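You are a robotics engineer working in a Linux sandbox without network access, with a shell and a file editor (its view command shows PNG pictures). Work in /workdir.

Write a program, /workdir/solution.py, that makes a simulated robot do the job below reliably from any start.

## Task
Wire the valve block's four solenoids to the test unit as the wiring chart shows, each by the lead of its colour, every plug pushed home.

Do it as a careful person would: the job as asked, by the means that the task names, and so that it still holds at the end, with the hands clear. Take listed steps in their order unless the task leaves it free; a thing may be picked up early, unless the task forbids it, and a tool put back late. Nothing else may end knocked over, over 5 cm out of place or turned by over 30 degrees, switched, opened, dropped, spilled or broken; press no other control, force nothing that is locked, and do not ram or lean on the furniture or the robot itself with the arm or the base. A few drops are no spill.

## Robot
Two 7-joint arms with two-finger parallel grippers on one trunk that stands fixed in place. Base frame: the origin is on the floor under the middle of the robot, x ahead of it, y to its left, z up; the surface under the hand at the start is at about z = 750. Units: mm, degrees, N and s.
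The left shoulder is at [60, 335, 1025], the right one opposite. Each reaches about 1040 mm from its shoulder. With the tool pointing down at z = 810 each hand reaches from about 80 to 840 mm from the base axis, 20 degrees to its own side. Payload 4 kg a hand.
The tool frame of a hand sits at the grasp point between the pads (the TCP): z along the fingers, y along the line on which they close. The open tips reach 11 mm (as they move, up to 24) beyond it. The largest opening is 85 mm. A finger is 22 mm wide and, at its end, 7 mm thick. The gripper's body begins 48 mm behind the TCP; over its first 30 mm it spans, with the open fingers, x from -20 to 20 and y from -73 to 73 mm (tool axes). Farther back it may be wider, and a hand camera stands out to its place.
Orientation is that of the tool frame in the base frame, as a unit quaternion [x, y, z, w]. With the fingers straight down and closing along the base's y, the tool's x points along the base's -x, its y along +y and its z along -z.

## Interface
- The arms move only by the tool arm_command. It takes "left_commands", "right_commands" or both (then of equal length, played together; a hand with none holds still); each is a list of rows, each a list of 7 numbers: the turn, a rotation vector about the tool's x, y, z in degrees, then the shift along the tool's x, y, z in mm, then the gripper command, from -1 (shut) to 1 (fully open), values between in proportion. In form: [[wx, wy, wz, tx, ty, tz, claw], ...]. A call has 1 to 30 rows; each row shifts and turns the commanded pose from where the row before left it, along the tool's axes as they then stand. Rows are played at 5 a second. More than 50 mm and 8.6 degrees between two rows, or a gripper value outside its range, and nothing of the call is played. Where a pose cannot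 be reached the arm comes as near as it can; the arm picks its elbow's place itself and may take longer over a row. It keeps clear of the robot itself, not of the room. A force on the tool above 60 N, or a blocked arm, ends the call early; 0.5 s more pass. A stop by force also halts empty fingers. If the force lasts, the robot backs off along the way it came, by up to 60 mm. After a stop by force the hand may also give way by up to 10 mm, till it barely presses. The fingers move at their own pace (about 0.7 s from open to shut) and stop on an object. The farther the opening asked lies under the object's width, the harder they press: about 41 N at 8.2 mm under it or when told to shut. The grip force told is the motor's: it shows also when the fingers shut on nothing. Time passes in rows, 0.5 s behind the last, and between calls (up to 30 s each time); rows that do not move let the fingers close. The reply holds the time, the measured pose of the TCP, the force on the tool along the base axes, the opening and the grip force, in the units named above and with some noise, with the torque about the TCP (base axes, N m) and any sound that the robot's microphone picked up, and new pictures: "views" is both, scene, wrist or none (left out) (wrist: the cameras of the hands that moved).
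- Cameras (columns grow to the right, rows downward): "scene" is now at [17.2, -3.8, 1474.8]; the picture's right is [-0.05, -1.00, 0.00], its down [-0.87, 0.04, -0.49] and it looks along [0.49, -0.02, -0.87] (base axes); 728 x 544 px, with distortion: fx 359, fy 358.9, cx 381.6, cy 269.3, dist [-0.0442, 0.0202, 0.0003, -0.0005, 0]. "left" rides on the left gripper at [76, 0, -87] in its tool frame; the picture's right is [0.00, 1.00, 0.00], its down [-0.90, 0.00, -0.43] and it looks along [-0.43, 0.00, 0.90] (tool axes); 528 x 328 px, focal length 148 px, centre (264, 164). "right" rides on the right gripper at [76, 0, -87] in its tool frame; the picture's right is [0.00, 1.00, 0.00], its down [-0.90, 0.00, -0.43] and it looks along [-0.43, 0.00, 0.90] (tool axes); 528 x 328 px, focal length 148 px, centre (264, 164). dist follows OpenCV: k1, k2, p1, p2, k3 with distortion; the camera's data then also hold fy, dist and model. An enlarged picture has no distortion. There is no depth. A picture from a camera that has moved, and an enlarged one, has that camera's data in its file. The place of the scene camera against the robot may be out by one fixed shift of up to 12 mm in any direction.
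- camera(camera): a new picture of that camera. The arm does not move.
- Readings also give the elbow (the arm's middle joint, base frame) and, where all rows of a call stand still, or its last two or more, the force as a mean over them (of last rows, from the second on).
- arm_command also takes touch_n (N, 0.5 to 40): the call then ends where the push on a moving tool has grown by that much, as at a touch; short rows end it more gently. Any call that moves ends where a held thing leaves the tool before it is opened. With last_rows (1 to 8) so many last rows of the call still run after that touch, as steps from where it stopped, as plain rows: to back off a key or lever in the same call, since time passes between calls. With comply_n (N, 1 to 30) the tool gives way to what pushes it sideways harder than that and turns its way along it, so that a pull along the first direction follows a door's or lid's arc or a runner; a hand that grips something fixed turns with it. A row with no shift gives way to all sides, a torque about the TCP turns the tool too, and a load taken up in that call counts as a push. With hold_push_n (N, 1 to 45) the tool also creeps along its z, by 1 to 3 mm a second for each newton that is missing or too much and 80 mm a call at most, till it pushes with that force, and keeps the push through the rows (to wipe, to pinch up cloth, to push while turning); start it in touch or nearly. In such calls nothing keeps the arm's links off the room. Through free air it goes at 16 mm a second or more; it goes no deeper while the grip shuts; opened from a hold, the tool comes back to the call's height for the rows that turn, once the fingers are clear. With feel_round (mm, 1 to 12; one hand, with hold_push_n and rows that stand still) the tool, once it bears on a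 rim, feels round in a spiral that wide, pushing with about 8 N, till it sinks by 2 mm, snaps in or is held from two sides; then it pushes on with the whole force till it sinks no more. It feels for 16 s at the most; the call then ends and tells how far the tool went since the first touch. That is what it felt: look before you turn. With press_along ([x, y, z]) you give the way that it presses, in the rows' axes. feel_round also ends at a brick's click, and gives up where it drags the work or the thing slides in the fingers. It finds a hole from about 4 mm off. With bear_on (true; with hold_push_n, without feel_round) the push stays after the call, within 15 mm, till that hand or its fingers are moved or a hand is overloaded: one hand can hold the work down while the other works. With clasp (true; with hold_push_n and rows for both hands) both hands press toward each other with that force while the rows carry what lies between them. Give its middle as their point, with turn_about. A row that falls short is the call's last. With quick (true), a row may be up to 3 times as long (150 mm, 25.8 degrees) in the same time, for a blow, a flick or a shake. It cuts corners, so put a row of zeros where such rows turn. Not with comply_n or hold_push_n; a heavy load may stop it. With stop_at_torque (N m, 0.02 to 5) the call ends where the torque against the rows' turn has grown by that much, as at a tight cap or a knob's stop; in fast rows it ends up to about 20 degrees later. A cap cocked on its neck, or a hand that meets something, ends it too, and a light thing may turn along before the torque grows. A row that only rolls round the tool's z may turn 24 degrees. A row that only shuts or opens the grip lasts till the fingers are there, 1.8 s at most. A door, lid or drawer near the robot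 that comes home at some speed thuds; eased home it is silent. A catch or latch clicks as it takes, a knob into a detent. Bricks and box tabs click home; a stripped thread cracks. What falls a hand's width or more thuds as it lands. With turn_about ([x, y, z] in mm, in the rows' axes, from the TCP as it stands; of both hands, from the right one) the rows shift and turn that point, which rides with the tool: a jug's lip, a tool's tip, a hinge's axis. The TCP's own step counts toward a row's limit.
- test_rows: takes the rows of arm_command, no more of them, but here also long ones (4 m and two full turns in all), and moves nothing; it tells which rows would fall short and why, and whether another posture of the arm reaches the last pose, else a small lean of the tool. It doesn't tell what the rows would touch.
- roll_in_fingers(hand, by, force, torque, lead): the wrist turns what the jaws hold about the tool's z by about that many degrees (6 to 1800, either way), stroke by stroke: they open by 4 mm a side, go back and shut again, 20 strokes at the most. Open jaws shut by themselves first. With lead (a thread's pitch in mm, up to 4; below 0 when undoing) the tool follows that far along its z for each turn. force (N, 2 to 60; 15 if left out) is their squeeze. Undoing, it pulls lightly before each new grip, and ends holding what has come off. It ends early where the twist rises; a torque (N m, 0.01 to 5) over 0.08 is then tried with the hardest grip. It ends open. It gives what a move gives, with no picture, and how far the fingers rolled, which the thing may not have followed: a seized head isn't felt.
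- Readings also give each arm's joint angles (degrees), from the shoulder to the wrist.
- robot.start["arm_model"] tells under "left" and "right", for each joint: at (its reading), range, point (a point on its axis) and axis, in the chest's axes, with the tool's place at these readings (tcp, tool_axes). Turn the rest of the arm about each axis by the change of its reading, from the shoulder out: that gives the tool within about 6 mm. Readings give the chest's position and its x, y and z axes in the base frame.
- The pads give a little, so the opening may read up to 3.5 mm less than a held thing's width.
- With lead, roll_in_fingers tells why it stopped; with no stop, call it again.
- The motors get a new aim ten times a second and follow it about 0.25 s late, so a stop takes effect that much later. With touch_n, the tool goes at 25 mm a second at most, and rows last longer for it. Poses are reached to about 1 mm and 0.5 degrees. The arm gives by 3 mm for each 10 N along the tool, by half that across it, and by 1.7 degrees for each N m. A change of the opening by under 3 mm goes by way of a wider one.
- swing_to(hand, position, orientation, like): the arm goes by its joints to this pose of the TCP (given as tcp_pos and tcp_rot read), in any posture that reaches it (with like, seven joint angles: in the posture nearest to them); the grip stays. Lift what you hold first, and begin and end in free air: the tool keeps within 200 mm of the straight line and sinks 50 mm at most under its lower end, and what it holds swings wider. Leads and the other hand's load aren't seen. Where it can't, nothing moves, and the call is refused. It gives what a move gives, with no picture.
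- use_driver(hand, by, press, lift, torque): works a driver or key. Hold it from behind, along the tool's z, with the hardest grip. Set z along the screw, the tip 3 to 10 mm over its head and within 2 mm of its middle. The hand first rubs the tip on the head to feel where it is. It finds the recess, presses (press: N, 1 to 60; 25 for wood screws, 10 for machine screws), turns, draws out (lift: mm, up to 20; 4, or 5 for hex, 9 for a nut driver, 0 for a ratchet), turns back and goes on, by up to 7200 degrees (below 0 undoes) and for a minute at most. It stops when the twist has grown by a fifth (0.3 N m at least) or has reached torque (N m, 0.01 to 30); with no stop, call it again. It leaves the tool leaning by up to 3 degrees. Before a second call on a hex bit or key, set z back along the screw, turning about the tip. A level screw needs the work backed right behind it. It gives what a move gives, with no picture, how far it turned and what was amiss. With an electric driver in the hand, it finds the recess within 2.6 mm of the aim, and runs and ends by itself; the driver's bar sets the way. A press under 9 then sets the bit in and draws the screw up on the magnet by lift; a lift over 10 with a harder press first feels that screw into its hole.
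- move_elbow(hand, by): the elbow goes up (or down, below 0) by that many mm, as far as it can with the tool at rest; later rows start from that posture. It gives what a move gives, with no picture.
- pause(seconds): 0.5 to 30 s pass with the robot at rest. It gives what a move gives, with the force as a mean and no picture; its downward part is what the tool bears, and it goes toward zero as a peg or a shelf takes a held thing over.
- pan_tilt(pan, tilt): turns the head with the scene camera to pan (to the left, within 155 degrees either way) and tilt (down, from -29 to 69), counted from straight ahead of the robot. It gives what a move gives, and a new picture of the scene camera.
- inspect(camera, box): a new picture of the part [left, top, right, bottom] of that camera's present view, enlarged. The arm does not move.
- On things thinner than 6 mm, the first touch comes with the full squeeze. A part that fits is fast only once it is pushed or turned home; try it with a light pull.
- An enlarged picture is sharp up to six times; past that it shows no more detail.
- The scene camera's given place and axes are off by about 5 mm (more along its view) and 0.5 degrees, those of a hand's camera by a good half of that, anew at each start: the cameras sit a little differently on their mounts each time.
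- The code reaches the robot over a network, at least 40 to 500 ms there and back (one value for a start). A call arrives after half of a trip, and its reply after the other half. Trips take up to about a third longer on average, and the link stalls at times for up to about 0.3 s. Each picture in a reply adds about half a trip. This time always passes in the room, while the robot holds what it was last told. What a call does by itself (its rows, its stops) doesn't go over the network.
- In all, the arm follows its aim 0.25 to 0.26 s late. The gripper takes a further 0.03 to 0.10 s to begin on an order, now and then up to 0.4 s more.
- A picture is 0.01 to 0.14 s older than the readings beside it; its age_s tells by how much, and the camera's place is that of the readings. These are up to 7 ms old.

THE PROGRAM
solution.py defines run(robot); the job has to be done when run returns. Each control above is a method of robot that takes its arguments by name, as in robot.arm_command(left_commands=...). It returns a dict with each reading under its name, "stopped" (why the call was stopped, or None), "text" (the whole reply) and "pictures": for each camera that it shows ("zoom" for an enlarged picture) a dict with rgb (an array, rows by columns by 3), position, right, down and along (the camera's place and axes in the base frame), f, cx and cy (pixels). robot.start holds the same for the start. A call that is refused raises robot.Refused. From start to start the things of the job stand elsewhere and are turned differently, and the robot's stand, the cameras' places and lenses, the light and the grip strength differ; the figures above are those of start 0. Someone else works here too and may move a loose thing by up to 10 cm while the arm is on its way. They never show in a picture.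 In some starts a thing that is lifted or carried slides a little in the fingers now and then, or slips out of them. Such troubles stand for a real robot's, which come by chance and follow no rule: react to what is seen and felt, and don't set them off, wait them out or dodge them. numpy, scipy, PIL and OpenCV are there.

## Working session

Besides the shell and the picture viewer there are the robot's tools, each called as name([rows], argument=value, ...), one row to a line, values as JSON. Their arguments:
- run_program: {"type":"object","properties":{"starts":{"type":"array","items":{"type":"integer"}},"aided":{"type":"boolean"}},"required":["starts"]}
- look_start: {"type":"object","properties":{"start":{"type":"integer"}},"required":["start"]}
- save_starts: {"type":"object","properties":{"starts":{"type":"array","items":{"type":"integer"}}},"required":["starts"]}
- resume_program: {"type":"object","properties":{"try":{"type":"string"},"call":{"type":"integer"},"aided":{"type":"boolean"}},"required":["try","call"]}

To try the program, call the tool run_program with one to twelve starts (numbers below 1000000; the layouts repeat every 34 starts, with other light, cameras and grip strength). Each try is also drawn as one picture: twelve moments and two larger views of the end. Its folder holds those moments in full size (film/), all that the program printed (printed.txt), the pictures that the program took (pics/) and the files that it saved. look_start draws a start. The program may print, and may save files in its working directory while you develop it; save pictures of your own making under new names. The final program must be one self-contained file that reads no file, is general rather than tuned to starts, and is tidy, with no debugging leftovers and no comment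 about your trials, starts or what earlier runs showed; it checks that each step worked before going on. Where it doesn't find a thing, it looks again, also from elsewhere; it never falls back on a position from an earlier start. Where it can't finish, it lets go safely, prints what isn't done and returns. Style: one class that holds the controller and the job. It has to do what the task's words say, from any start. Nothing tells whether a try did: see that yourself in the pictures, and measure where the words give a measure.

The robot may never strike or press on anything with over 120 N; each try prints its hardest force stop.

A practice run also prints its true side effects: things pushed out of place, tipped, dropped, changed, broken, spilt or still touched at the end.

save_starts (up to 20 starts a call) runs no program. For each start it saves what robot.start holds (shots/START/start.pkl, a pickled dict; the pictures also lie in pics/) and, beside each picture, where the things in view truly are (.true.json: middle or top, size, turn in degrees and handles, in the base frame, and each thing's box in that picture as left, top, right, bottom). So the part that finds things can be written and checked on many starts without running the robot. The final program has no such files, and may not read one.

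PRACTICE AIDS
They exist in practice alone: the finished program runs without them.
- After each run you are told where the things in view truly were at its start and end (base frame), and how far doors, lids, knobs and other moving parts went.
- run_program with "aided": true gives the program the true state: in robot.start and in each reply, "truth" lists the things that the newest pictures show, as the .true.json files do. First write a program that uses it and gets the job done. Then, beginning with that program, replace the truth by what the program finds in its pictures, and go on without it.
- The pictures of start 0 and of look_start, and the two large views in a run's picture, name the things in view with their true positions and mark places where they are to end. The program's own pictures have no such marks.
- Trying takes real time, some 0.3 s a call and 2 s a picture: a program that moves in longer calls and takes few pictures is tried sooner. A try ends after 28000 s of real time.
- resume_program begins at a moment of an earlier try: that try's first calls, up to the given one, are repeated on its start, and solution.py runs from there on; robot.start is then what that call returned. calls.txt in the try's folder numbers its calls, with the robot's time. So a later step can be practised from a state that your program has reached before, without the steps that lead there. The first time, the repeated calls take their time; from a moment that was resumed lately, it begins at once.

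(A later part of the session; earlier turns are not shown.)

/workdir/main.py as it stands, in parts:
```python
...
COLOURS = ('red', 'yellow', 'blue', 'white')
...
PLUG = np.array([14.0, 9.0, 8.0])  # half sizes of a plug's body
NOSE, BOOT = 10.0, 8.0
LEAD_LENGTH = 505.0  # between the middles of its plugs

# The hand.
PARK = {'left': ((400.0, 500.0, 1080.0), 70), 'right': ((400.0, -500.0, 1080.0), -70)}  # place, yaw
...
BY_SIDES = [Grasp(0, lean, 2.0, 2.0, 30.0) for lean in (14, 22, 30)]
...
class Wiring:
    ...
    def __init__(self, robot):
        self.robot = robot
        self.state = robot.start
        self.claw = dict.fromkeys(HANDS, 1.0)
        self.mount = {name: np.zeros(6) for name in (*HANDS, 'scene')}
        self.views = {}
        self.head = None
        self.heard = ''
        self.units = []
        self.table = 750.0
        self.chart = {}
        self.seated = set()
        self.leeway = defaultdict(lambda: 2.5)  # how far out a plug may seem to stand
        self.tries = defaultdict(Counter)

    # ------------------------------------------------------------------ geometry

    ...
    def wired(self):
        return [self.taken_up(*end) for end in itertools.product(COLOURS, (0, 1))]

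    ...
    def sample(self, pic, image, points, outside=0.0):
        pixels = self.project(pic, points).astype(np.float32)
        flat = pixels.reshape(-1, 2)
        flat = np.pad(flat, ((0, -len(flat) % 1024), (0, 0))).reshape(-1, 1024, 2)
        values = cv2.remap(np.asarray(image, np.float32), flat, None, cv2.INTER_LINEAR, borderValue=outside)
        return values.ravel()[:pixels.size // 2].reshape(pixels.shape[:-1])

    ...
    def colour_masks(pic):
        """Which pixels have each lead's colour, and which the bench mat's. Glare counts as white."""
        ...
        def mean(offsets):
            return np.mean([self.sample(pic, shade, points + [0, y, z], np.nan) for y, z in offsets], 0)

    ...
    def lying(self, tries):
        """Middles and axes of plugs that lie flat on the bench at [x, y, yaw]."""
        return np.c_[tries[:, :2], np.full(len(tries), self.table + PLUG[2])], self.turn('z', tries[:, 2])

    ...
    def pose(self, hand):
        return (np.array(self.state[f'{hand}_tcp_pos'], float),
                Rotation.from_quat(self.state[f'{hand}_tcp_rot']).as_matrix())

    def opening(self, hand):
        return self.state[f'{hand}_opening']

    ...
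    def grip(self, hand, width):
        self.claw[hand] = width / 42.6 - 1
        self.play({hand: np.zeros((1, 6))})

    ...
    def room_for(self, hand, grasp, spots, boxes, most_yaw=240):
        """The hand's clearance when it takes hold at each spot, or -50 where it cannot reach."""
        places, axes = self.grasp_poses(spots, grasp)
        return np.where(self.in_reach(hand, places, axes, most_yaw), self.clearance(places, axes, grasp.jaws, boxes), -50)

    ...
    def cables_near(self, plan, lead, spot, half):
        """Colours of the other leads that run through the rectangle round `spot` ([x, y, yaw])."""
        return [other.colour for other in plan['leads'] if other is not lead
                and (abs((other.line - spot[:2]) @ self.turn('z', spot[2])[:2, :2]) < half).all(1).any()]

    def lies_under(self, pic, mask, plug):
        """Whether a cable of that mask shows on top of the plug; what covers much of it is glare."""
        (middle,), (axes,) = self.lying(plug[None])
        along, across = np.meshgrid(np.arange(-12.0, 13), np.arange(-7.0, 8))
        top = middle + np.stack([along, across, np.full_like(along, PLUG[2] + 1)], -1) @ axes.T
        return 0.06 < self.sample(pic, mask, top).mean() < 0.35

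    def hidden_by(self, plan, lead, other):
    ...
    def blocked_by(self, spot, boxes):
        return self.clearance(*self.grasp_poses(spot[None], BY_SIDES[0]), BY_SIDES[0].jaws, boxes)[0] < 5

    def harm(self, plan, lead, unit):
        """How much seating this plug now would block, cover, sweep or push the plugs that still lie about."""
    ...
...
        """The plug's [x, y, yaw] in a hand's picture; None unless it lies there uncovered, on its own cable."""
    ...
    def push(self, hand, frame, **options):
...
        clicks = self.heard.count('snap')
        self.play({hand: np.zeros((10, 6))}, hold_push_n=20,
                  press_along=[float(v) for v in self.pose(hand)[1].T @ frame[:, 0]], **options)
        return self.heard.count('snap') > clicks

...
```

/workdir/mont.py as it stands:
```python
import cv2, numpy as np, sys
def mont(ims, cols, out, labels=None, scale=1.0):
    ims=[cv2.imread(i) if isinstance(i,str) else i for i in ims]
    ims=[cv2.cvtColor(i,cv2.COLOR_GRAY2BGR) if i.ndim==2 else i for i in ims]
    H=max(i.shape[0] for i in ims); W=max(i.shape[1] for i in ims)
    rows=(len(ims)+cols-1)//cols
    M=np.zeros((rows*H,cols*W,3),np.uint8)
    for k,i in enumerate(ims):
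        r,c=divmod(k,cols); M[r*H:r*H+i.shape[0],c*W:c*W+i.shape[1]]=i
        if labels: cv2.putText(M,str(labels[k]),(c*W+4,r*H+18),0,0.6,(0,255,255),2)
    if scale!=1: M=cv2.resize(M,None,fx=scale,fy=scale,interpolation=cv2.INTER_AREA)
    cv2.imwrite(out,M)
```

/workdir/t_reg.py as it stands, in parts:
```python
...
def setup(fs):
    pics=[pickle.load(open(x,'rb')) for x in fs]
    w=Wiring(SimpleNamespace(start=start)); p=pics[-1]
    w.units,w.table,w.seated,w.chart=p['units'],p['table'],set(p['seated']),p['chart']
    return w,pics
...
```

```bash
cd /workdir && sed -n 760,1200p main.py; cat dbg.py
```

```text
                spot = self.end_of(other, end)
                if other is not lead or end != unit:
                    cost += 5 * self.blocked_by(spot, [self.taken_up(lead.colour, unit)])
                if other is not lead:
                    cost += 0.8 * (cv2.pointPolygonTest(swept, tuple(spot[:2]), True) > -15)
            if other is not lead and len(self.loose_ends(other.colour)) == 2:
                cost += 0.4 * (self.hidden_by(plan, lead, other) > self.hidden_by(plan, other, lead) + 1)
        if second:
            return cost - 0.3
        other_end = self.end_of(lead, 1 - unit)[:2]
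        slack = np.linalg.norm(lead.plugs[unit][:2] - other_end) - np.linalg.norm(feet[0] - other_end) - 60
        return cost + max(slack, 0) / 100 - lead.plugs[unit][0] / 2000

    def steps_for(self, plan, lead, unit):
        """(cost, action, its further arguments) for each way to get on with a loose plug.

        A plug that the units or the wiring hem in is freed first, before more cables lie over it.
        """
        plug, end, boxes = lead.plugs[unit], (lead.colour, unit), self.obstacles(plan, lead)
        direct = anyhow = None
        hemmed_in = plug is None
        if plug is not None:
            over = [colour for colour in self.cables_near(plan, lead, plug, 24)
                    if self.lies_under(plan, plan['masks'][colour], plug)]
            hemmed_in = (any(not self.loose_ends(colour) for colour in over)
                         or not self.find_grasp(plug, unit, self.boxes() + [self.taken_up(*e) for e in self.seated], end))
            if not over:
                direct = self.find_grasp(plug, unit, boxes, end)
                anyhow = direct or self.find_grasp(plug, unit, boxes)
        steps, tries = [], self.tries[end]
        if direct:
            steps.append((self.harm(plan, lead, unit), self.plug_in, direct))
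        if anyhow and (not direct or tries[self.plug_in] or self.blocked_by(plug, self.wired())):
            steps.append((-2.0 if hemmed_in else 2.0 if direct else 1.0, self.lay_aside, anyhow))
        if not anyhow or tries[self.pick] > 1 or tries[self.lay_aside] and not direct:
            steps.append((-0.6 if hemmed_in else 3.0, self.draw_out, ()))
        return [(cost + 1.2 * tries[action], action, more) for cost, action, more in steps if tries[action] < 5]

    def spot_for(self, plan, lead, unit, hand, grasp):
        """[x, y, yaw] nearby where the hand can lay the plug so that it is easy to take up again."""
        plug, boxes = lead.plugs[unit], self.obstacles(plan, lead)
        course = lead.line[::1 - 2 * unit]
        places = plug[:2] + np.mgrid[-160:161:10, -160:161:10].reshape(2, -1).T
        way = places - course[min(40, len(course) - 1)]
        spots = np.c_[places, np.degrees(np.arctan2(way[:, 1], way[:, 0]))]
        stretch = np.linalg.norm(places - course[-1], axis=1) - np.linalg.norm(course[0] - course[-1])
        score = (self.ease(plan, lead, unit, spots, boxes) - 0.1 * np.linalg.norm(places - plug[:2], axis=1)
                 - 0.1 * np.maximum(stretch, 0) - 0.1 * np.maximum(170 - np.linalg.norm(way, axis=1), 0)
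                 + 5 * np.minimum(self.room_for(hand, grasp, spots, boxes) - 8, 0)
                 + np.minimum(self.room_for(hand, BY_SIDES[0], spots, self.wired()) - 12, 0))
        if len(self.loose_ends(lead.colour)) == 1:
            score -= np.maximum(np.linalg.norm(places - course[-1], axis=1) - 0.85 * LEAD_LENGTH, 0)
        return spots[score.argmax()]

    @staticmethod
    def drag(chains, held, step):
        """Moves the held link of each chain by its step; the other links follow where they are pulled."""
        chains[np.arange(len(chains)), held] += step
        links = range(chains.shape[1])
        for link, leader in [*zip(links[1:], links), *zip(links[-2::-1], links[::-1])]:
            offset = chains[:, link] - chains[:, leader]
            excess = np.maximum(1 - 5.05 / np.maximum(np.hypot(*offset.T), 1e-6), 0)
            chains[:, link] -= offset * (excess * ((link - held) * (link - leader) > 0))[:, None]

    def plan_pull(self, plan, lead, unit):
        """(hand, grasp, [x, y, yaw], shift): where to pinch the cable and how to pull so that the plug comes free."""
        line, boxes, pinches = lead.line, self.obstacles(plan, lead), []
        for link in range(9, len(line) - 9, 4):
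            spot = np.r_[line[link], np.degrees(np.arctan2(*(line[link + 2] - line[link - 2])[::-1]))]
            pinches += [(hand, grasp, link, spot) for hand in HANDS[::1 if spot[1] > 0 else -1] for grasp in BY_CABLE
                        if self.room_for(hand, grasp, spot[None], boxes)[0] > 6][:1]
        angles = np.radians(np.arange(0, 360, 15))
        steps, best = 5 * np.c_[np.cos(angles), np.sin(angles)], (-np.inf,)
        held = np.repeat([link for _, _, link, _ in pinches], len(steps)).astype(int)
        chains, results = np.tile(line, (len(held), 1, 1)), []
        for count in range(1, 57):
            self.drag(chains, held, np.tile(steps, (len(pinches), 1)))
            if count % 4 == 0:
                results.append(chains[:, [[0, 6], [-1, -7]]].reshape(-1, len(steps), 2, 2, 2))
        shifts = 4 * np.arange(1, len(results) + 1)[:, None, None] * steps
        for (hand, grasp, _, spot), ends in zip(pinches, np.swapaxes(results, 0, 1)):
            spots = np.c_[spot[:2] + shifts.reshape(-1, 2), np.full(shifts.size // 2, spot[2])]
            middles = np.c_[spots[:, :2], np.full(len(spots), self.table)]
            possible = (self.room_for(hand, grasp, spots, boxes) > 4) & (self.sample(plan, plan['bench'], middles) > 0.5)
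            possible = np.logical_and.accumulate(possible.reshape(shifts.shape[:2])).ravel()
            score = -0.02 * np.linalg.norm(shifts, axis=2).ravel() - sum(
                12 * bool(self.cables_near(plan, lead, spot, half)) for half in ((15, 18), (13, 10), (11, 5)))
            for end, (places, inner) in enumerate(ends.reshape(-1, 2, 2, 2).transpose(1, 2, 0, 3)):
                moved = np.linalg.norm(places - line[-end], axis=1)
                possible &= moved > 35 if end == unit else (moved < 1) | (end in self.loose_ends(lead.colour))
                if end in self.loose_ends(lead.colour) and possible.any():
                    plugs = np.c_[places, np.degrees(np.arctan2(*(places - inner).T[::-1]))][possible]
                    ease, moved = self.ease(plan, lead, end, plugs, boxes), moved[possible]
                    score[possible] += (np.where(ease > 3, 35 + ease - 0.06 * moved, ease + 0.05 * moved)
                                        * (1 if end == unit else 0.3))
            k = np.argmax(np.where(possible, score, -np.inf))
            if possible[k] and score[k] > best[0]:
                best = score[k], hand, grasp, spot, np.r_[shifts.reshape(-1, 2)[k], 0]
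        return best[1:] or None

    # -------------------------------------------------------------------- the job

    def look_down(self, hand, spot, grasp):
        """Opens the hand for a grasp and looks at the spot from above, the wrist well out from the shoulder."""
        self.claw[hand] = grasp.jaws / 42.6 - 1
        axes = self.hand_axes(spot[2] + grasp.spin)
        place = np.r_[spot[:2], self.table + 245] - axes @ EYE
        outward = (place - SHOULDER[hand]) * [1, 1, 0]
        place += outward * (np.clip(np.linalg.norm(outward), 230, 660) / np.linalg.norm(outward) - 1)
        self.go(hand, place, axes, within=10)
        return self.look(hand, self.around(np.r_[spot[:2], self.table], [50, 50, 0], axes))

    def descend(self, hand, place, axes):
        """Lowers the open hand onto a pose; False if it cannot get within a few mm of it."""
        if not (self.go(hand, place + UP * 110, axes) and self.go(hand, place + UP * 22, axes, within=1, touch_n=5)):
            return False
        self.go(hand, place, axes, within=0.7, touch_n=4)
        return self.pose(hand)[0][2] < place[2] + 4

    def draw_out(self, plan, lead, unit):
        """Pinches the cable and pulls the plug away from what keeps the hand off it."""
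        pull = self.plan_pull(plan, lead, unit)
        if pull is None:
            return
        hand, grasp, spot, way = pull
        pic = self.look_down(hand, spot, grasp)
        (place,), (axes,) = self.grasp_poses(spot[None], grasp)
        offsets = np.arange(-10, 10.1, 0.5)
        strip = (place - UP * (TIP - 1) + np.outer(offsets, axes[:, 1]))[:, None] + np.outer((-8, 0, 8), axes[:, 0])
        shows = self.sample(pic, self.colour_masks(pic)[lead.colour], strip).mean(1)
        if shows.sum() > 3 and self.descend(hand, place + UP * 5 + axes[:, 1] * np.average(offsets, weights=shows), axes):
            self.shift(hand, -UP * 10, step=2, touch_n=3)
            self.shift(hand, UP * 0.8)
            self.grip(hand, 0)
            self.shift(hand, UP * LIFT, touch_n=5)
            self.shift(hand, way, touch_n=5)
            self.shift(hand, -UP * (LIFT - 8), touch_n=4)
        self.park(hand)

    def plug_close_up(self, pic, plan, lead, plug):
        """The plug's [x, y, yaw] in a hand's picture; None unless it lies there uncovered, on its own cable."""
        masks = self.colour_masks(pic)
        near = [seen for colour in dict.fromkeys((lead.colour, 'white')) for _, seen in self.plugs_in(pic, masks, colour)
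                if np.linalg.norm(seen[:2] - plug[:2]) < 12]
        turned = (near[0][2] - plug[2] + 90) % 180 - 90 if near else 90
        if abs(turned) > 25:
            return None
        plug = np.r_[near[0][:2], plug[2] + turned]
        tails = {colour: self.faces_away(pic, masks[colour], plug) for colour in COLOURS}
        covered = any(self.lies_under(pic, masks[colour], plug) for colour in self.cables_near(plan, lead, plug, 30))
        return None if covered or tails[lead.colour] < max(tails.values()) - 0.6 else plug

    def pick(self, plan, lead, unit, hand, grasp):
        """Takes hold of a lying plug; gives its middle and axes in the tool frame, or None."""
        tries = self.tries[lead.colour, unit]
        tries[self.pick] += 1
        plug = self.plug_close_up(self.look_down(hand, lead.plugs[unit], grasp), plan, lead, lead.plugs[unit])
        if plug is None:
            return None
        if self.cables_near(plan, lead, plug, (18, 28)):
            grasp = grasp._replace(gap=max(grasp.gap, 5.5))
        (place,), (axes,) = self.grasp_poses(plug[None], grasp)
        if not self.descend(hand, place, axes):
            return None
        self.grip(hand, 0)
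        if not (25 < self.opening(hand) < 29.5 if grasp.spin else abs(self.opening(hand) - 2 * PLUG[1]) < 1.2):
            return None
        tries[self.pick] = 0
        place, axes = self.pose(hand)
        middle = axes.T @ (np.r_[plug[:2], self.table + PLUG[2]] - place) * [1, 0, 1]
        return middle, self.hand_axes(grasp.spin, np.degrees(np.arcsin(-axes[2, 0]))).T

    def holding(self, hand):
        return self.opening(hand) > 2 * PLUG[2] - 2

    @staticmethod
    def pose_for(hold, middle, axes):
        """The hand's pose that puts the plug it holds at that middle with those axes."""
        tool = axes @ hold[1].T
        return middle - tool @ hold[0], tool

    def lay_down(self, hand, hold, spot, lift):
        """Takes the held plug to a spot at that height and lowers it onto the bench."""
        (middle,), (axes,) = self.lying(spot[None])
        place, tool = self.pose_for(hold, middle, axes)
        self.shift(hand, UP * (place[2] + lift - self.pose(hand)[0][2]), touch_n=5)
        if self.holding(hand):
            self.move({hand: (place + UP * lift, tool)}, touch_n=5)
        if self.holding(hand):
            self.shift(hand, UP * (place[2] + 0.5 - self.pose(hand)[0][2]), touch_n=3)

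    def lay_aside(self, plan, lead, unit, hand, grasp):
        """Moves a plug to where it can be taken up properly and is in no other plug's way."""
        spot = self.spot_for(plan, lead, unit, hand, grasp)
        hold = self.pick(plan, lead, unit, hand, grasp)
        if hold:
            self.lay_down(hand, hold, spot, LIFT)
        self.park(hand)

    def carry(self, hand, hold, home, frame):
        """Takes the held plug over the other leads to a place in front of its socket."""
        place, axes = self.pose(hand)
        back = frame[:, 0] * min((home - place) @ frame[:, 0] - 60, 0)
        return (self.go(hand, place + UP * 55, axes, within=5, touch_n=6)
                and (not back.any() or self.go(hand, place + UP * 55 + back, axes, within=5, touch_n=6))
                and self.go(hand, *self.pose_for(hold, home + frame @ [-40, 0, 25], frame), within=5, touch_n=6))

    def push(self, hand, frame, **options):
        """Presses the held plug toward the socket; True if it clicked."""
        clicks = self.heard.count('snap')
        self.play({hand: np.zeros((10, 6))}, hold_push_n=20,
                  press_along=[float(v) for v in self.pose(hand)[1].T @ frame[:, 0]], **options)
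        return self.heard.count('snap') > clicks

    def insert(self, hand, hold, home, frame):
        """Pushes the held plug into its socket; True once it has clicked home."""
        for attempt in range(3):
            if not (self.go(hand, *self.pose_for(hold, home - frame[:, 0] * 24, frame), touch_n=6)
                    and self.go(hand, *self.pose_for(hold, home - frame[:, 0] * (NOSE + 3.5), frame), within=0.5)):
                return False
            clicked = self.push(hand, frame, feel_round=4 + 2 * attempt)
            place, axes = self.pose(hand)
            if clicked and (home - place - axes @ hold[0]) @ frame[:, 0] < 4:
                return True
            self.shift(hand, -frame[:, 0] * 16, step=4)
            if not self.holding(hand):
                return False
        return False

    def plug_in(self, plan, lead, unit, hand, grasp):
        home, frame = self.home(lead.colour, unit)
        hold = self.pick(plan, lead, unit, hand, grasp)
        if hold and self.carry(hand, hold, home, frame) and self.insert(hand, hold, home, frame):
            self.seated.add((lead.colour, unit))
            self.tries[lead.colour, unit].clear()
        elif hold and self.holding(hand):
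            self.shift(hand, -frame[:, 0] * 15, touch_n=5)
            self.lay_down(hand, hold, self.spot_for(plan, lead, unit, hand, grasp), 55)
        self.park(hand)

    def press_home(self, colour, unit, out):
        """Takes hold of a plug that seems to stand out of its socket and pushes it in again."""
        hand, grasp = self.hands_for(unit)[0], BY_SIDES[0]
        home, frame = self.home(colour, unit)
        axes = frame @ self.hand_axes(0, grasp.lean)
        place = home - frame[:, 0] * (out + 1 + grasp.back) - axes[:, 2] * (TIP - 3)
        self.claw[hand] = grasp.jaws / 42.6 - 1
        if self.go(hand, place + UP * 150, axes) and self.descend(hand, place, axes):
            self.grip(hand, 0)
            if not self.holding(hand):
                self.seated.remove((colour, unit))
            elif not self.push(hand, frame):
                self.leeway[colour, unit] = np.clip(out + 1.5, 2.5, 6)
        self.park(hand)

    def secure(self, outs):
        """Presses home the plugs that were seen or heard to come loose; False if there were none."""
        pops, self.heard = self.heard.count('pop'), ''
        seen = {end for end, out in outs.items() if out is None or out > self.leeway[end]}
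        doubtful = sorted(self.seated & seen if len(seen) >= pops else self.seated)
        for end in doubtful:
            self.tries[end][self.press_home] += 1
            if end in seen and self.tries[end][self.press_home] > 4:
                self.seated.remove(end)
            else:
                self.press_home(*end, outs[end])
        return bool(doubtful)

    def wire(self):
        """Looks at the bench anew before each step, and takes the one that disturbs least."""
        for _ in range(MOST_STEPS):
            plan = self.survey()
            if self.secure(plan['out']):
                continue
            steps = [(cost, action, lead, unit, more) for lead in plan['leads'] for unit in self.loose_ends(lead.colour)
                     for cost, action, more in self.steps_for(plan, lead, unit)]
            if not steps:
                return
            _, action, lead, unit, more = min(steps, key=lambda step: step[0])
            self.tries[lead.colour, unit][action] += 1
            action(plan, lead, unit, *more)
        raise self.Stuck('too many steps were needed')

    def withdraw(self):
        """Sets down whatever a hand still holds and takes both hands clear."""
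        for hand in HANDS:
            with contextlib.suppress(self.robot.Refused):
                if self.claw[hand] == -1:
                    self.shift(hand, -UP * 90, touch_n=3)
                self.park(hand)

    def run(self):
        try:
            self.views.update(self.robot.start['pictures'])
            for hand in HANDS:
                self.unwind(hand)
            self.find_units()
            self.read_chart()
            self.wire()
        except (self.Stuck, self.robot.Refused, ValueError, IndexError, cv2.error) as trouble:
            print(f'Stopped: {trouble}')
            self.withdraw()
        for colour, unit in itertools.product(COLOURS, (0, 1)):
            if (colour, unit) not in self.seated:
                print(f'Not done: the {colour} lead is not plugged into the {UNITS[unit]}.')


def run(robot):
    Wiring(robot).run()


import pickle, traceback, time as _time


class Debug(Wiring):
    def __init__(self, robot):
        super().__init__(robot)
        self.f = open('log.txt', 'w'); self.n = 0; self.calls = 0; self.truth = None; self.ctx = ''; self.low = 9999; self.story = []
        outer = self

        class Proxy:
            start = robot.start
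            Refused = robot.Refused
            def __getattr__(s, name):
                def call(**kw):
                    r = getattr(robot, name)(**kw)
                    outer.calls += 1
                    if r.get('truth'): outer.truth = r['truth']
                    if name != 'inspect' and name != 'pan_tilt':
                        h = kw.get('hand') or ('left' if 'left_commands' in kw else 'right')
                        outer.low = min(outer.low, r['left_elbow'][2], r['right_elbow'][2])
                        extra = [l for l in r['text'].split('\n') if l and not l.startswith(('left', 'right', 'chest', 'head', 'time', 'stopped'))]
                        opts = ' '.join(f'{k[:5]}{v}' for k, v in kw.items() if k in ('touch_n', 'feel_round', 'hold_push_n'))
                        outer.log(f"   #{outer.calls} t{r['time']:.0f} {name[:5]} {h[0]} {opts} {list(map(float, r[h + '_tcp_pos']))} F{list(map(float, r[h + '_ft_force']))} o{r[h + '_opening']} j{[round(v) for v in r[h + '_joint angles']]} e{r[h + '_elbow'][2]:.0f}", (r['stopped'] or '').split(';')[0].split('): ')[-1], str(extra)[:200] if extra else '')
                        if 'pop' in str(r.get('heard')): outer.story.append('POP')
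                        if 'thud' in str(r.get('heard')): outer.story.append('THUD')
                        if 'left the tool' in str(r['stopped']): outer.story.append('LOST')
                    return r
                return call
        self.robot = Proxy()

    def log(self, *a):
        print(*a, file=self.f, flush=True)

    def look(self, camera, points):
        pic = super().look(camera, points)
        self.n += 1
        name = f'p{self.n:03d}_{camera}{self.ctx}'
        pickle.dump(dict(pic, truth=self.truth, pose={h: self.pose(h) for h in HANDS}, units=self.units, table=self.table, seated=set(self.seated), chart=self.chart), open(name + '.pkl', 'wb'))
        self.log('   pic', name)
        return pic

    def unwind(self, hand):
        if self.units: self.log('UNWIND')
        super().unwind(hand)

    def withdraw(self):
        traceback.print_exc(file=self.f); super().withdraw()

    def find_units(self):
        super().find_units()
        self.log('UNITS', [(m.round(2).tolist(), round(float(np.degrees(np.arctan2(a[1, 0], a[0, 0]))), 2)) for m, a in self.units], {k: v.round(2).tolist() for k, v in self.mount.items()})

    def survey(self):
        self.ctx = '_survey'
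        plan = super().survey()
        self.ctx = ''
        im = np.zeros(plan['covered'].shape + (3,), np.uint8)
        im[plan['masks']['mat'] > .5] = (30, 60, 30); im[plan['covered']] = (80, 80, 80)
        for c, bgr in zip(COLOURS, ((0, 0, 255), (0, 255, 255), (255, 80, 0), (255, 255, 255))): im[plan['masks'][c] > .5] = bgr
        for L in plan['leads']:
            cv2.polylines(im, [self.project(plan, np.c_[L.line, np.full(len(L.line), self.table + 2)]).astype(np.int32)], False, (255, 0, 255))
            for p in L.plugs:
                if p is not None:
                    m, a = self.lying(p[None]); q = self.project(plan, [m[0], m[0] + a[0][:, 0] * 35]).astype(int)
                    cv2.arrowedLine(im, tuple(map(int, q[0])), tuple(map(int, q[1])), (0, 255, 0), 1)
        cv2.imwrite(f'plan{self.n:03d}.png', im[60:520, 180:940])
        self.log(f'SURVEY #{self.calls} plan{self.n:03d}', ' | '.join(f"{L.colour} L{5 * len(L.line)} " + ' '.join('-' if p is None else str(p.round().astype(int).tolist()) for p in L.plugs) for L in plan['leads']), 'out', [None if v is None else round(v) for v in plan['out'].values()])
        return plan

    def steps_for(self, plan, lead, unit):
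        r = super().steps_for(plan, lead, unit)
        self.log('  opt', lead.colour, unit, [(round(float(c), 1), a.__name__[:4]) for c, a, m in r])
        return r

    def plan_pull(self, plan, lead, unit):
        r = super().plan_pull(plan, lead, unit)
        self.log('PULL', lead.colour, unit, r and (r[0], r[1].spin, r[2].round().tolist(), r[3].round().tolist()))
        return r

    def spot_for(self, *a):
        r = super().spot_for(*a); self.log('SPOT', r.round()); return r

    def draw_out(self, plan, lead, unit):
        self.story.append(f'draw-{lead.colour[0]}{unit}'); super().draw_out(plan, lead, unit)

    def lay_aside(self, plan, lead, unit, hand, grasp):
        self.story.append(f'aside-{lead.colour[0]}{unit}' + 'E' * (grasp.spin != 0)); self.log('ASIDE'); super().lay_aside(plan, lead, unit, hand, grasp)

    def plug_in(self, plan, lead, unit, hand, grasp):
        self.story.append(f'{lead.colour[0]}{unit}' + (f'@{grasp.lean}' if grasp.lean != 14 else '')); super().plug_in(plan, lead, unit, hand, grasp)

    def press_home(self, colour, unit, out):
        self.story.append(f'press-{colour[0]}{unit}'); self.log('PRESS', colour, unit, out); super().press_home(colour, unit, out)

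    def inhand(self, hand, hold, tag):
        place, axes = self.pose(hand)
        if not self.truth: return
        self.ctx = '_' + tag
        self.look(hand, self.around(place + axes @ hold[0], [26, 26, 12], axes))
        self.ctx = ''
        T = [t for t in self.truth if t['name'] == self.colour + ' plug']
        if T:
            t = min(T, key=lambda t: np.linalg.norm(t['centre'] - place))
            self.log('INHAND', tag, hold[0].round(1), f"true-belief(plug axes) {(hold[1].T @ (axes.T @ (t['centre'] - place) - hold[0])).round(1)} tilt {t['tilt']} yaw {t['yaw']} size {t['size']}")

    def pick(self, plan, lead, unit, hand, grasp):
        self.colour = lead.colour
        self.log('PICK', hand, lead.colour, unit, lead.plugs[unit].round(1), tuple(map(float, grasp)))
        self.ctx = '_pick'
        r = super().pick(plan, lead, unit, hand, grasp)
        self.ctx = ''
        if not r: self.log('PICK FAILED'); self.story.append(f'!pick({self.opening(hand):.0f})')
        return r

    def carry(self, hand, hold, home, frame):
        r = super().carry(hand, hold, home, frame)
        if r: self.inhand(hand, hold, 'carried')
        else: self.log('CARRY FAILED'); self.story.append('!carry')
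        return r

    def insert(self, hand, hold, home, frame):
        r = super().insert(hand, hold, home, frame)
        place, axes = self.pose(hand)
        self.log('INSERT', r, 'off', (frame.T @ (place + axes @ hold[0] - home)).round(1))
        if not r: self.story.append('!insert')
        return r


def run(robot):
    d = Debug(robot)
    try:
        d.run()
    except Exception:
        traceback.print_exc(file=d.f); d.f.flush()
        print(traceback.format_exc()[-600:])
    print('seated', len(d.seated), 'elbow', d.low, ' '.join(d.story))
```

```bash
cd /workdir && cat t_zone.py t_pick.py story.py; ls runs; cp main.py main_v3.py; cp main.py solution.py
```

```text
from t_reg import *
from mont import mont
def onep(a):
    f,c,plug,spin,after=a
    w,(pic,)=setup([f]); lead=SimpleNamespace(colour=c)
    r=w.plug_close_up(pic,{'leads':[]},lead,plug); masks=w.colour_masks(pic)
    if r is None: return None
    (m,),(ax,)=w.lying(r[None])
    def share(al,ac,z):
        A,C=np.meshgrid(al,ac); P=m+np.stack([A,C,0*A+z],-1)@ax.T
        return max(w.sample(pic,masks[k],P).sum() for k in COLOURS if k!=c)
    ac=np.r_[-22:-10,11:23.]
    z=share(np.arange(-15,12.),ac,-4) if not spin else share(np.r_[-25:-15,16:26.],np.arange(-12,13.),0)*(0 if c!='white' and False else 1)
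    if z<12: return 0
    g=np.mgrid[50:-50:200j,50:-50:200j]; P=m+np.stack([g[0],g[1],0*g[0]],-1)@ax.T
    im=np.stack([w.sample(pic,pic['rgb'][...,k],P) for k in (2,1,0)],-1).astype(np.uint8)
    return im,f"{f[5:8]}:{f.split('start')[1][:2]}:{f.split('/')[2][1:4]}{'E'*(spin!=0)} {after}"
if __name__=='__main__':
    A=[]
    for D in sorted(sum((glob.glob(p) for p in sys.argv[1].split(',')),[])):
        if D.endswith('012_start51'): continue
        T=open(D+'/log.txt').read()
        for m in re.finditer(r'PICK \w+ (\w+) \d \[([^]]*)\] \(([-\d.]+).*\n(?:   #.*\n)*   pic (\w+)',T):
            rest=T[m.end():].split('SURVEY')[0]
            A.append((f'{D}/{m[4]}.pkl',m[1],np.array(m[2].split(),float),float(m[3]),'F'*('PICK FAILED' in rest)+'C'*('CARRY FAILED' in rest)+'I'*('INSERT False' in rest)))
    with Pool(2) as P: R=P.map(onep,A)
    H=[r for r in R if r]; print(len(A),len(H))
    mont([h[0] for h in H],10,'v/b.png',[h[1] for h in H],0.95)
from t_reg import *
def onep(a):
    f,c,plug=a
    w,(pic,)=setup([f]); lead=SimpleNamespace(colour=c)
    r=w.plug_close_up(pic,{'leads':[]},lead,plug); masks=w.colour_masks(pic)
    T=[t for t in pic['truth'] or [] if t['name']==c+' plug']
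    if r is None: return f,c,'REFUSED',[(round(s,2),p.round().tolist()) for s,p in w.plugs_in(pic,masks,c)],plug
    tails=[round(float(w.faces_away(pic,masks[k],r)),1) for k in COLOURS]
    under=[k for k in COLOURS if k!=c and w.lies_under(pic,masks[k],r)]
    t=min(T,key=lambda t:np.hypot(*(r[:2]-t['centre'][:2])))
    e=np.r_[r[:2]-t['centre'][:2],(r[2]-t['yaw']-90+180)%360-180]
    if tails[COLOURS.index(c)]<0.7 or under or abs(e[:2]).max()>2.5 or abs(e[2])>6: return f,c,tails,under,e.round(1)
if __name__=='__main__':
    A=[]
    for D in sorted(sum((glob.glob(p) for p in sys.argv[1].split(',')),[])):
        for m in re.finditer(r'PICK \w+ (\w+) \d \[([^]]*)\].*\n(?:   #.*\n)*   pic (\w+)',open(D+'/log.txt').read()):
            A.append((f'{D}/{m[3]}.pkl',m[1],np.array(m[2].split(),float)))
    with Pool(2) as P: R=P.map(onep,A)
    for r in R:
        if r: print(*r)
    print(len(A))
import sys,glob,cv2
from mont import mont
D=sys.argv[1]; fs=sorted(glob.glob(D+'/plan*.png'))
if len(sys.argv)>2: fs=fs[int(sys.argv[2]):int(sys.argv[3])]
mont(fs,4,'v/b.png',[f[-11:-4] for f in fs],0.62)
002_start0
003_start0
004_start0
005_start0
005_start1
005_start2
005_start3
005_start4
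005_start5
005_start6
005_start7
005_start8
005_start9
006_start0
007_start5
008_start0
008_start1
008_start11
008_start2
008_start3
008_start6
009_start3
010_start0
010_start1
010_start3
010_start6
011_start0
011_start12
011_start13
011_start14
011_start6
011_start9
012_start36
012_start38
012_start39
012_start41
012_start42
012_start44
012_start45
012_start49
012_start50
012_start51
012_start52
012_start53
013_start38
013_start51
013_start69
013_start70
013_start71
013_start73
014_start72
014_start75
014_start76
014_start77
014_start78
014_start79
014_start80
014_start82
014_start83
014_start84
014_start86
014_start87
015_start82
016_start82
017_start82
```

```bash
cd /workdir && cat t_reg.py | head -40; cat > t_boot.py <<'EOF'
from t_reg import *
from mont import mont
def onep(a):
    f,c,plug,spin,after=a
    w,(pic,)=setup([f]); lead=SimpleNamespace(colour=c)
    r=w.plug_close_up(pic,{'leads':[]},lead,plug); masks=w.colour_masks(pic)
    if r is None: return None
    (m,),(ax,)=w.lying(r[None])
    def share(al,ac,z):
        A,C=np.meshgrid(al,ac); P=m+np.stack([A,C,0*A+z],-1)@ax.T
        return max((w.sample(pic,masks[k],P).mean(),k) for k in COLOURS if k!=c)
    z,k=share(np.arange(-32,-14.),np.arange(-1,2.),3)
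    if z<0.04: return 0
    g=np.mgrid[50:-50:200j,50:-50:200j]; P=m+np.stack([g[0],g[1],0*g[0]],-1)@ax.T
    im=np.stack([w.sample(pic,pic['rgb'][...,k],P) for k in (2,1,0)],-1).astype(np.uint8)
    return im,f"{f[6:8]}:{f.split('start')[1][:2]}:{f.split('/')[2][1:4]} {k[0]}{z:.2f}{after}",z
if __name__=='__main__':
    A=[]
    for D in sorted(sum((glob.glob(p) for p in sys.argv[1].split(',')),[])):
        if D.endswith('012_start51'): continue
        T=open(D+'/log.txt').read()
        for m in re.finditer(r'PICK \w+ (\w+) \d \[([^]]*)\] \(([-\d.]+).*\n(?:   #.*\n)*   pic (\w+)',T):
            rest=T[m.end():].split('SURVEY')[0]
            A.append((f'{D}/{m[4]}.pkl',m[1],np.array(m[2].split(),float),float(m[3]),'F'*('PICK FAILED' in rest)+'C'*('CARRY FAILED' in rest)+'I'*('INSERT False' in rest)))
    with Pool(2) as P: R=P.map(onep,A)
    H=sorted([r for r in R if r],key=lambda h:-h[2]); print(len(A),len(H))
    mont([h[0] for h in H],10,'v/b.png',[h[1] for h in H],0.95)
EOF
OMP_NUM_THREADS=1 timeout 550 python t_boot.py 'runs/01[1-4]*'
```

```text
import pickle, glob, sys, numpy as np, cv2, re
from types import SimpleNamespace
from multiprocessing import Pool
from main import *
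start=pickle.load(open('shots/0/start.pkl','rb'))
def surveys(pattern):
    out=[]
    for D in sorted(sum((glob.glob(p) for p in pattern.split(',')),[])):
        last=None
        for f in sorted(glob.glob(D+'/plan*.png')):
            n=int(f[-7:-4]); fs=[f'{D}/p{k:03d}_scene_survey.pkl' for k in (n-1,n)]
            try: pics=[pickle.load(open(x,'rb')) for x in fs]
            except FileNotFoundError: continue
            T={(t['name'],tuple(t['centre'])):t for p in pics for t in (p['truth'] or []) if t['name'].endswith(' plug')}
            key=np.array(sorted([k[1] for k in T])) if T else None
            if last is not None and key is not None and last.shape==key.shape and abs(last-key).max()<2: continue
            last=key; out.append((fs,list(T.values())))
    return out
def setup(fs):
    pics=[pickle.load(open(x,'rb')) for x in fs]
    w=Wiring(SimpleNamespace(start=start)); p=pics[-1]
    w.units,w.table,w.seated,w.chart=p['units'],p['table'],set(p['seated']),p['chart']
    return w,pics
def one(a):
    fs,T=a; w,pics=setup(fs)
    plan=w.plan_view(pics); bad=[]; n=0
    for c in COLOURS:
        L=w.trace(plan,c)
        if L is None: bad.append(c+' NONE'); continue
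        for u in w.loose_ends(c):
            p=L.plugs[u]; n+=1
            if p is None: bad.append(f'{c}{u} none'); continue
            TT=[t for t in T if t['name'].startswith(c)]
            if not TT: continue
            t=min(TT,key=lambda t:np.hypot(*(p[:2]-t['centre'][:2])))
            e=np.r_[p[:2]-t['centre'][:2],(p[2]-t['yaw']-90+180)%360-180]
            if np.hypot(*e[:2])>6 or abs(e[2])>15: bad.append(f"{c}{u} {e.round().astype(int).tolist()} z{t['centre'][2]:.0f}")
    return fs[1][5:-17],n,bad
if __name__=='__main__':
    S=surveys(sys.argv[1])
351 14
```

View /workdir/v/b.png

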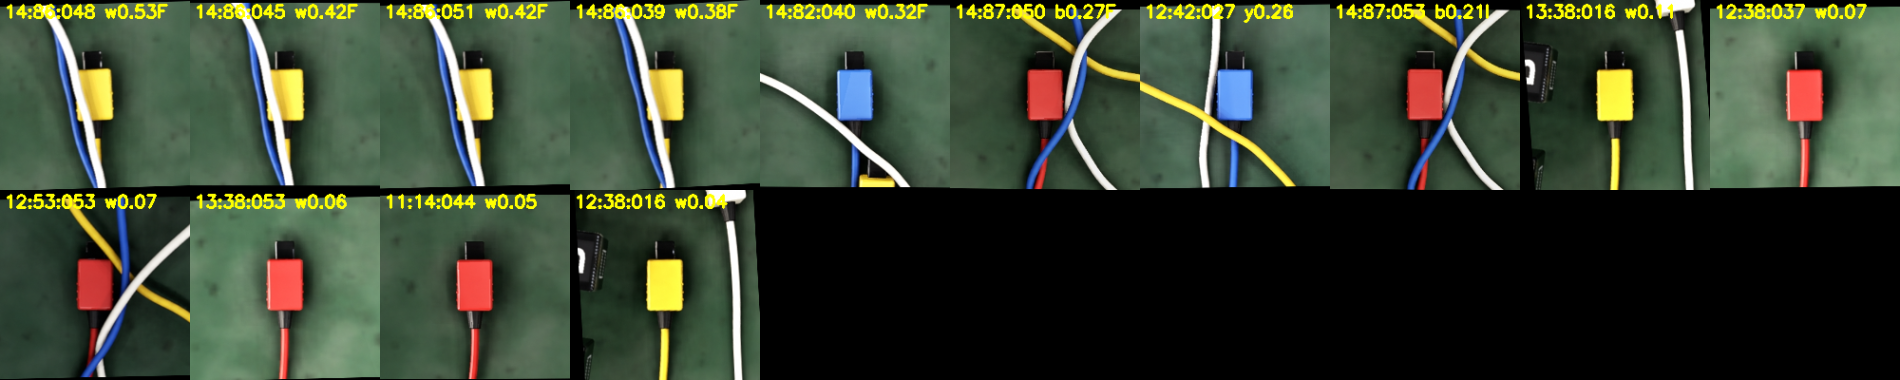

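```bash
cd /workdir && python - <<'EOF'
s=open('main.py').read()
def rep(a,b,n=1):
    global s
    assert s.count(a)==n,(a,s.count(a))
    s=s.replace(a,b)
rep('''        self.tries = defaultdict(Counter)
''','''        self.tries = defaultdict(Counter)
        self.covered = set()  # (lead, unit, the lead that a hand's camera saw lying over that plug)
''')
rep('''LEAD_LENGTH = 505.0  # between the middles of its plugs
''','''LEAD_LENGTH = 505.0  # between the middles of its plugs
LOOPS = np.array([215.0, 235.0])  # half axes of the oval between the units on which wired leads come to lie
''')
rep('''    def lies_under(self, pic, mask, plug):
        """Whether a cable of that mask shows on top of the plug; what covers much of it is glare."""
        (middle,), (axes,) = self.lying(plug[None])
        along, across = np.meshgrid(np.arange(-12.0, 13), np.arange(-7.0, 8))
        top = middle + np.stack([along, across, np.full_like(along, PLUG[2] + 1)], -1) @ axes.T
        return 0.06 < self.sample(pic, mask, top).mean() < 0.35
''','''    def cables_over(self, pic, masks, plan, lead, plug):
        """Colours of the leads that show on top of the plug or its boot; what covers much of the plug is glare."""
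        (middle,), (axes,) = self.lying(plug[None])
        top, boot = (middle + grid.reshape(3, -1).T @ axes.T
                     for grid in (np.mgrid[-12:13, -7:8, 9:10], np.mgrid[-32:-14, -1:2, 3:4]))
        return {colour for colour in self.cables_near(plan, lead, plug, (36, 26))
                if 0.06 < self.sample(pic, masks[colour], top).mean() < 0.35
                or self.sample(pic, masks[colour], boot).mean() > 0.15}

    def under_loops(self, places):
        """How far these places lie within the oval that the wired leads will cover."""
        middle = (self.units[0][0] + self.units[1][0])[:2] / 2
        return np.maximum(1 - np.linalg.norm((places - middle) / LOOPS, axis=-1), 0) * LOOPS[0]
''')
rep('''        A plug that the units or the wiring hem in is freed first, before more cables lie over it.
''','''        A plug that the units or the wiring hem in or will cover is moved first, before more cables lie over it.
''')
rep('''        hemmed_in = plug is None
        if plug is not None:
            over = [colour for colour in self.cables_near(plan, lead, plug, 24)
                    if self.lies_under(plan, plan['masks'][colour], plug)]
''','''        hemmed_in, exposed = plug is None, plug is not None and self.under_loops(plug[:2]) > 0
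        if plug is not None:
            over = self.cables_over(plan, plan['masks'], plan, lead, plug)
            over.update(colour for colour in COLOURS if (*end, colour) in self.covered)
''')
rep('''            steps.append((self.harm(plan, lead, unit), self.plug_in, direct))
        if anyhow and (not direct or tries[self.plug_in] or self.blocked_by(plug, self.wired())):
            steps.append((-2.0 if hemmed_in else 2.0 if direct else 1.0, self.lay_aside, anyhow))
''','''            steps.append((self.harm(plan, lead, unit) - exposed, self.plug_in, direct))
        if anyhow and (not direct or exposed or tries[self.plug_in] or self.blocked_by(plug, self.wired())):
            steps.append((-2.0 if hemmed_in else -0.35 if exposed else 2.0 if direct else 1.0, self.lay_aside, anyhow))
''')
rep("if tries[action] < 5]","if tries[action] < 8]")
rep('''                 + np.minimum(self.room_for(hand, BY_SIDES[0], spots, self.wired()) - 12, 0))
''','''                 + np.minimum(self.room_for(hand, BY_SIDES[0], spots, self.wired()) - 12, 0)
                 - 0.3 * self.under_loops(places) - 4 * (self.under_loops(places) > 0))
''')
rep('''    def plug_close_up(self, pic, plan, lead, plug):
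        """The plug's [x, y, yaw] in a hand's picture; None unless it lies there uncovered, on its own cable."""
        masks = self.colour_masks(pic)
''','''    def plug_close_up(self, pic, plan, lead, unit):
        """The plug's [x, y, yaw] in a hand's picture; None unless it lies there uncovered, on its own cable."""
        masks, plug = self.colour_masks(pic), lead.plugs[unit]
''')
rep('''        covered = any(self.lies_under(pic, masks[colour], plug) for colour in self.cables_near(plan, lead, plug, 30))
        return None if covered or''','''        over = self.cables_over(pic, masks, plan, lead, plug)
        self.covered.update((lead.colour, unit, colour) for colour in over)
        return None if over or''')
rep("plan, lead, lead.plugs[unit])\n","plan, lead, unit)\n")
rep('''        self.grip(hand, 0)
        if not (25 < self.opening(hand) < 29.5 if grasp.spin else abs(self.opening(hand) - 2 * PLUG[1]) < 1.2):
            return None
''','''        width = 2 * PLUG[0 if grasp.spin else 1]
        self.grip(hand, width - 2)
        if self.opening(hand) > width + 3:
            return None
        self.grip(hand, 0)
        if not -(3 if grasp.spin else 1.2) < self.opening(hand) - width < 1.3:
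            return None
''')
rep('''        if self.claw[hand] == -1:
            self.grip(hand, self.opening(hand) + 10)
''','''        if self.claw[hand] < self.opening(hand) / 42.6 - 1.05:
            self.grip(hand, self.opening(hand) + 10)
''')
rep('''            clicked = self.push(hand, frame, feel_round=4 + 2 * attempt)
            place, axes = self.pose(hand)
            if clicked and (home - place - axes @ hold[0]) @ frame[:, 0] < 4:
                return True
''','''            if self.push(hand, frame, feel_round=4 + 2 * attempt):
                return True
''')
rep('''            self.tries[lead.colour, unit][action] += 1
            action(''','''            self.tries[lead.colour, unit][action] += 1
            self.covered = {seen for seen in self.covered if lead.colour not in seen}
            action(''')
open('main.py','w').write(s)
EOF
cat main.py dbg.py > solution.py; python -c "import solution"; grep -n "claw" main.py
```

```text
68:        self.claw = dict.fromkeys(HANDS, 1.0)
481:        commands = {f'{hand}_commands': [[*map(float, row), self.claw[hand]] for row in rows[hand]] for hand in rows}
515:        self.claw[hand] = width / 42.6 - 1
520:        if self.claw[hand] < self.opening(hand) / 42.6 - 1.05:
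874:        self.claw[hand] = grasp.jaws / 42.6 - 1
1019:        self.claw[hand] = grasp.jaws / 42.6 - 1
1061:                if self.claw[hand] == -1:
```

```bash
cd /workdir && python - <<'EOF'
s=open('main.py').read()
def rep(a,b,n=1):
    global s
    assert s.count(a)==n,(a,s.count(a))
    s=s.replace(a,b)
rep("if self.claw[hand] < self.opening(hand) / 42.6 - 1.05:","if self.claw[hand] == -1:")
rep('''        if self.opening(hand) > width + 3:
            return None
''','''        if self.opening(hand) > width + 3:
            self.grip(hand, grasp.jaws)
            return None
''')
open('main.py','w').write(s)
EOF
cat main.py dbg.py > solution.py; python -c "import solution"
```

```text
(no output)
```

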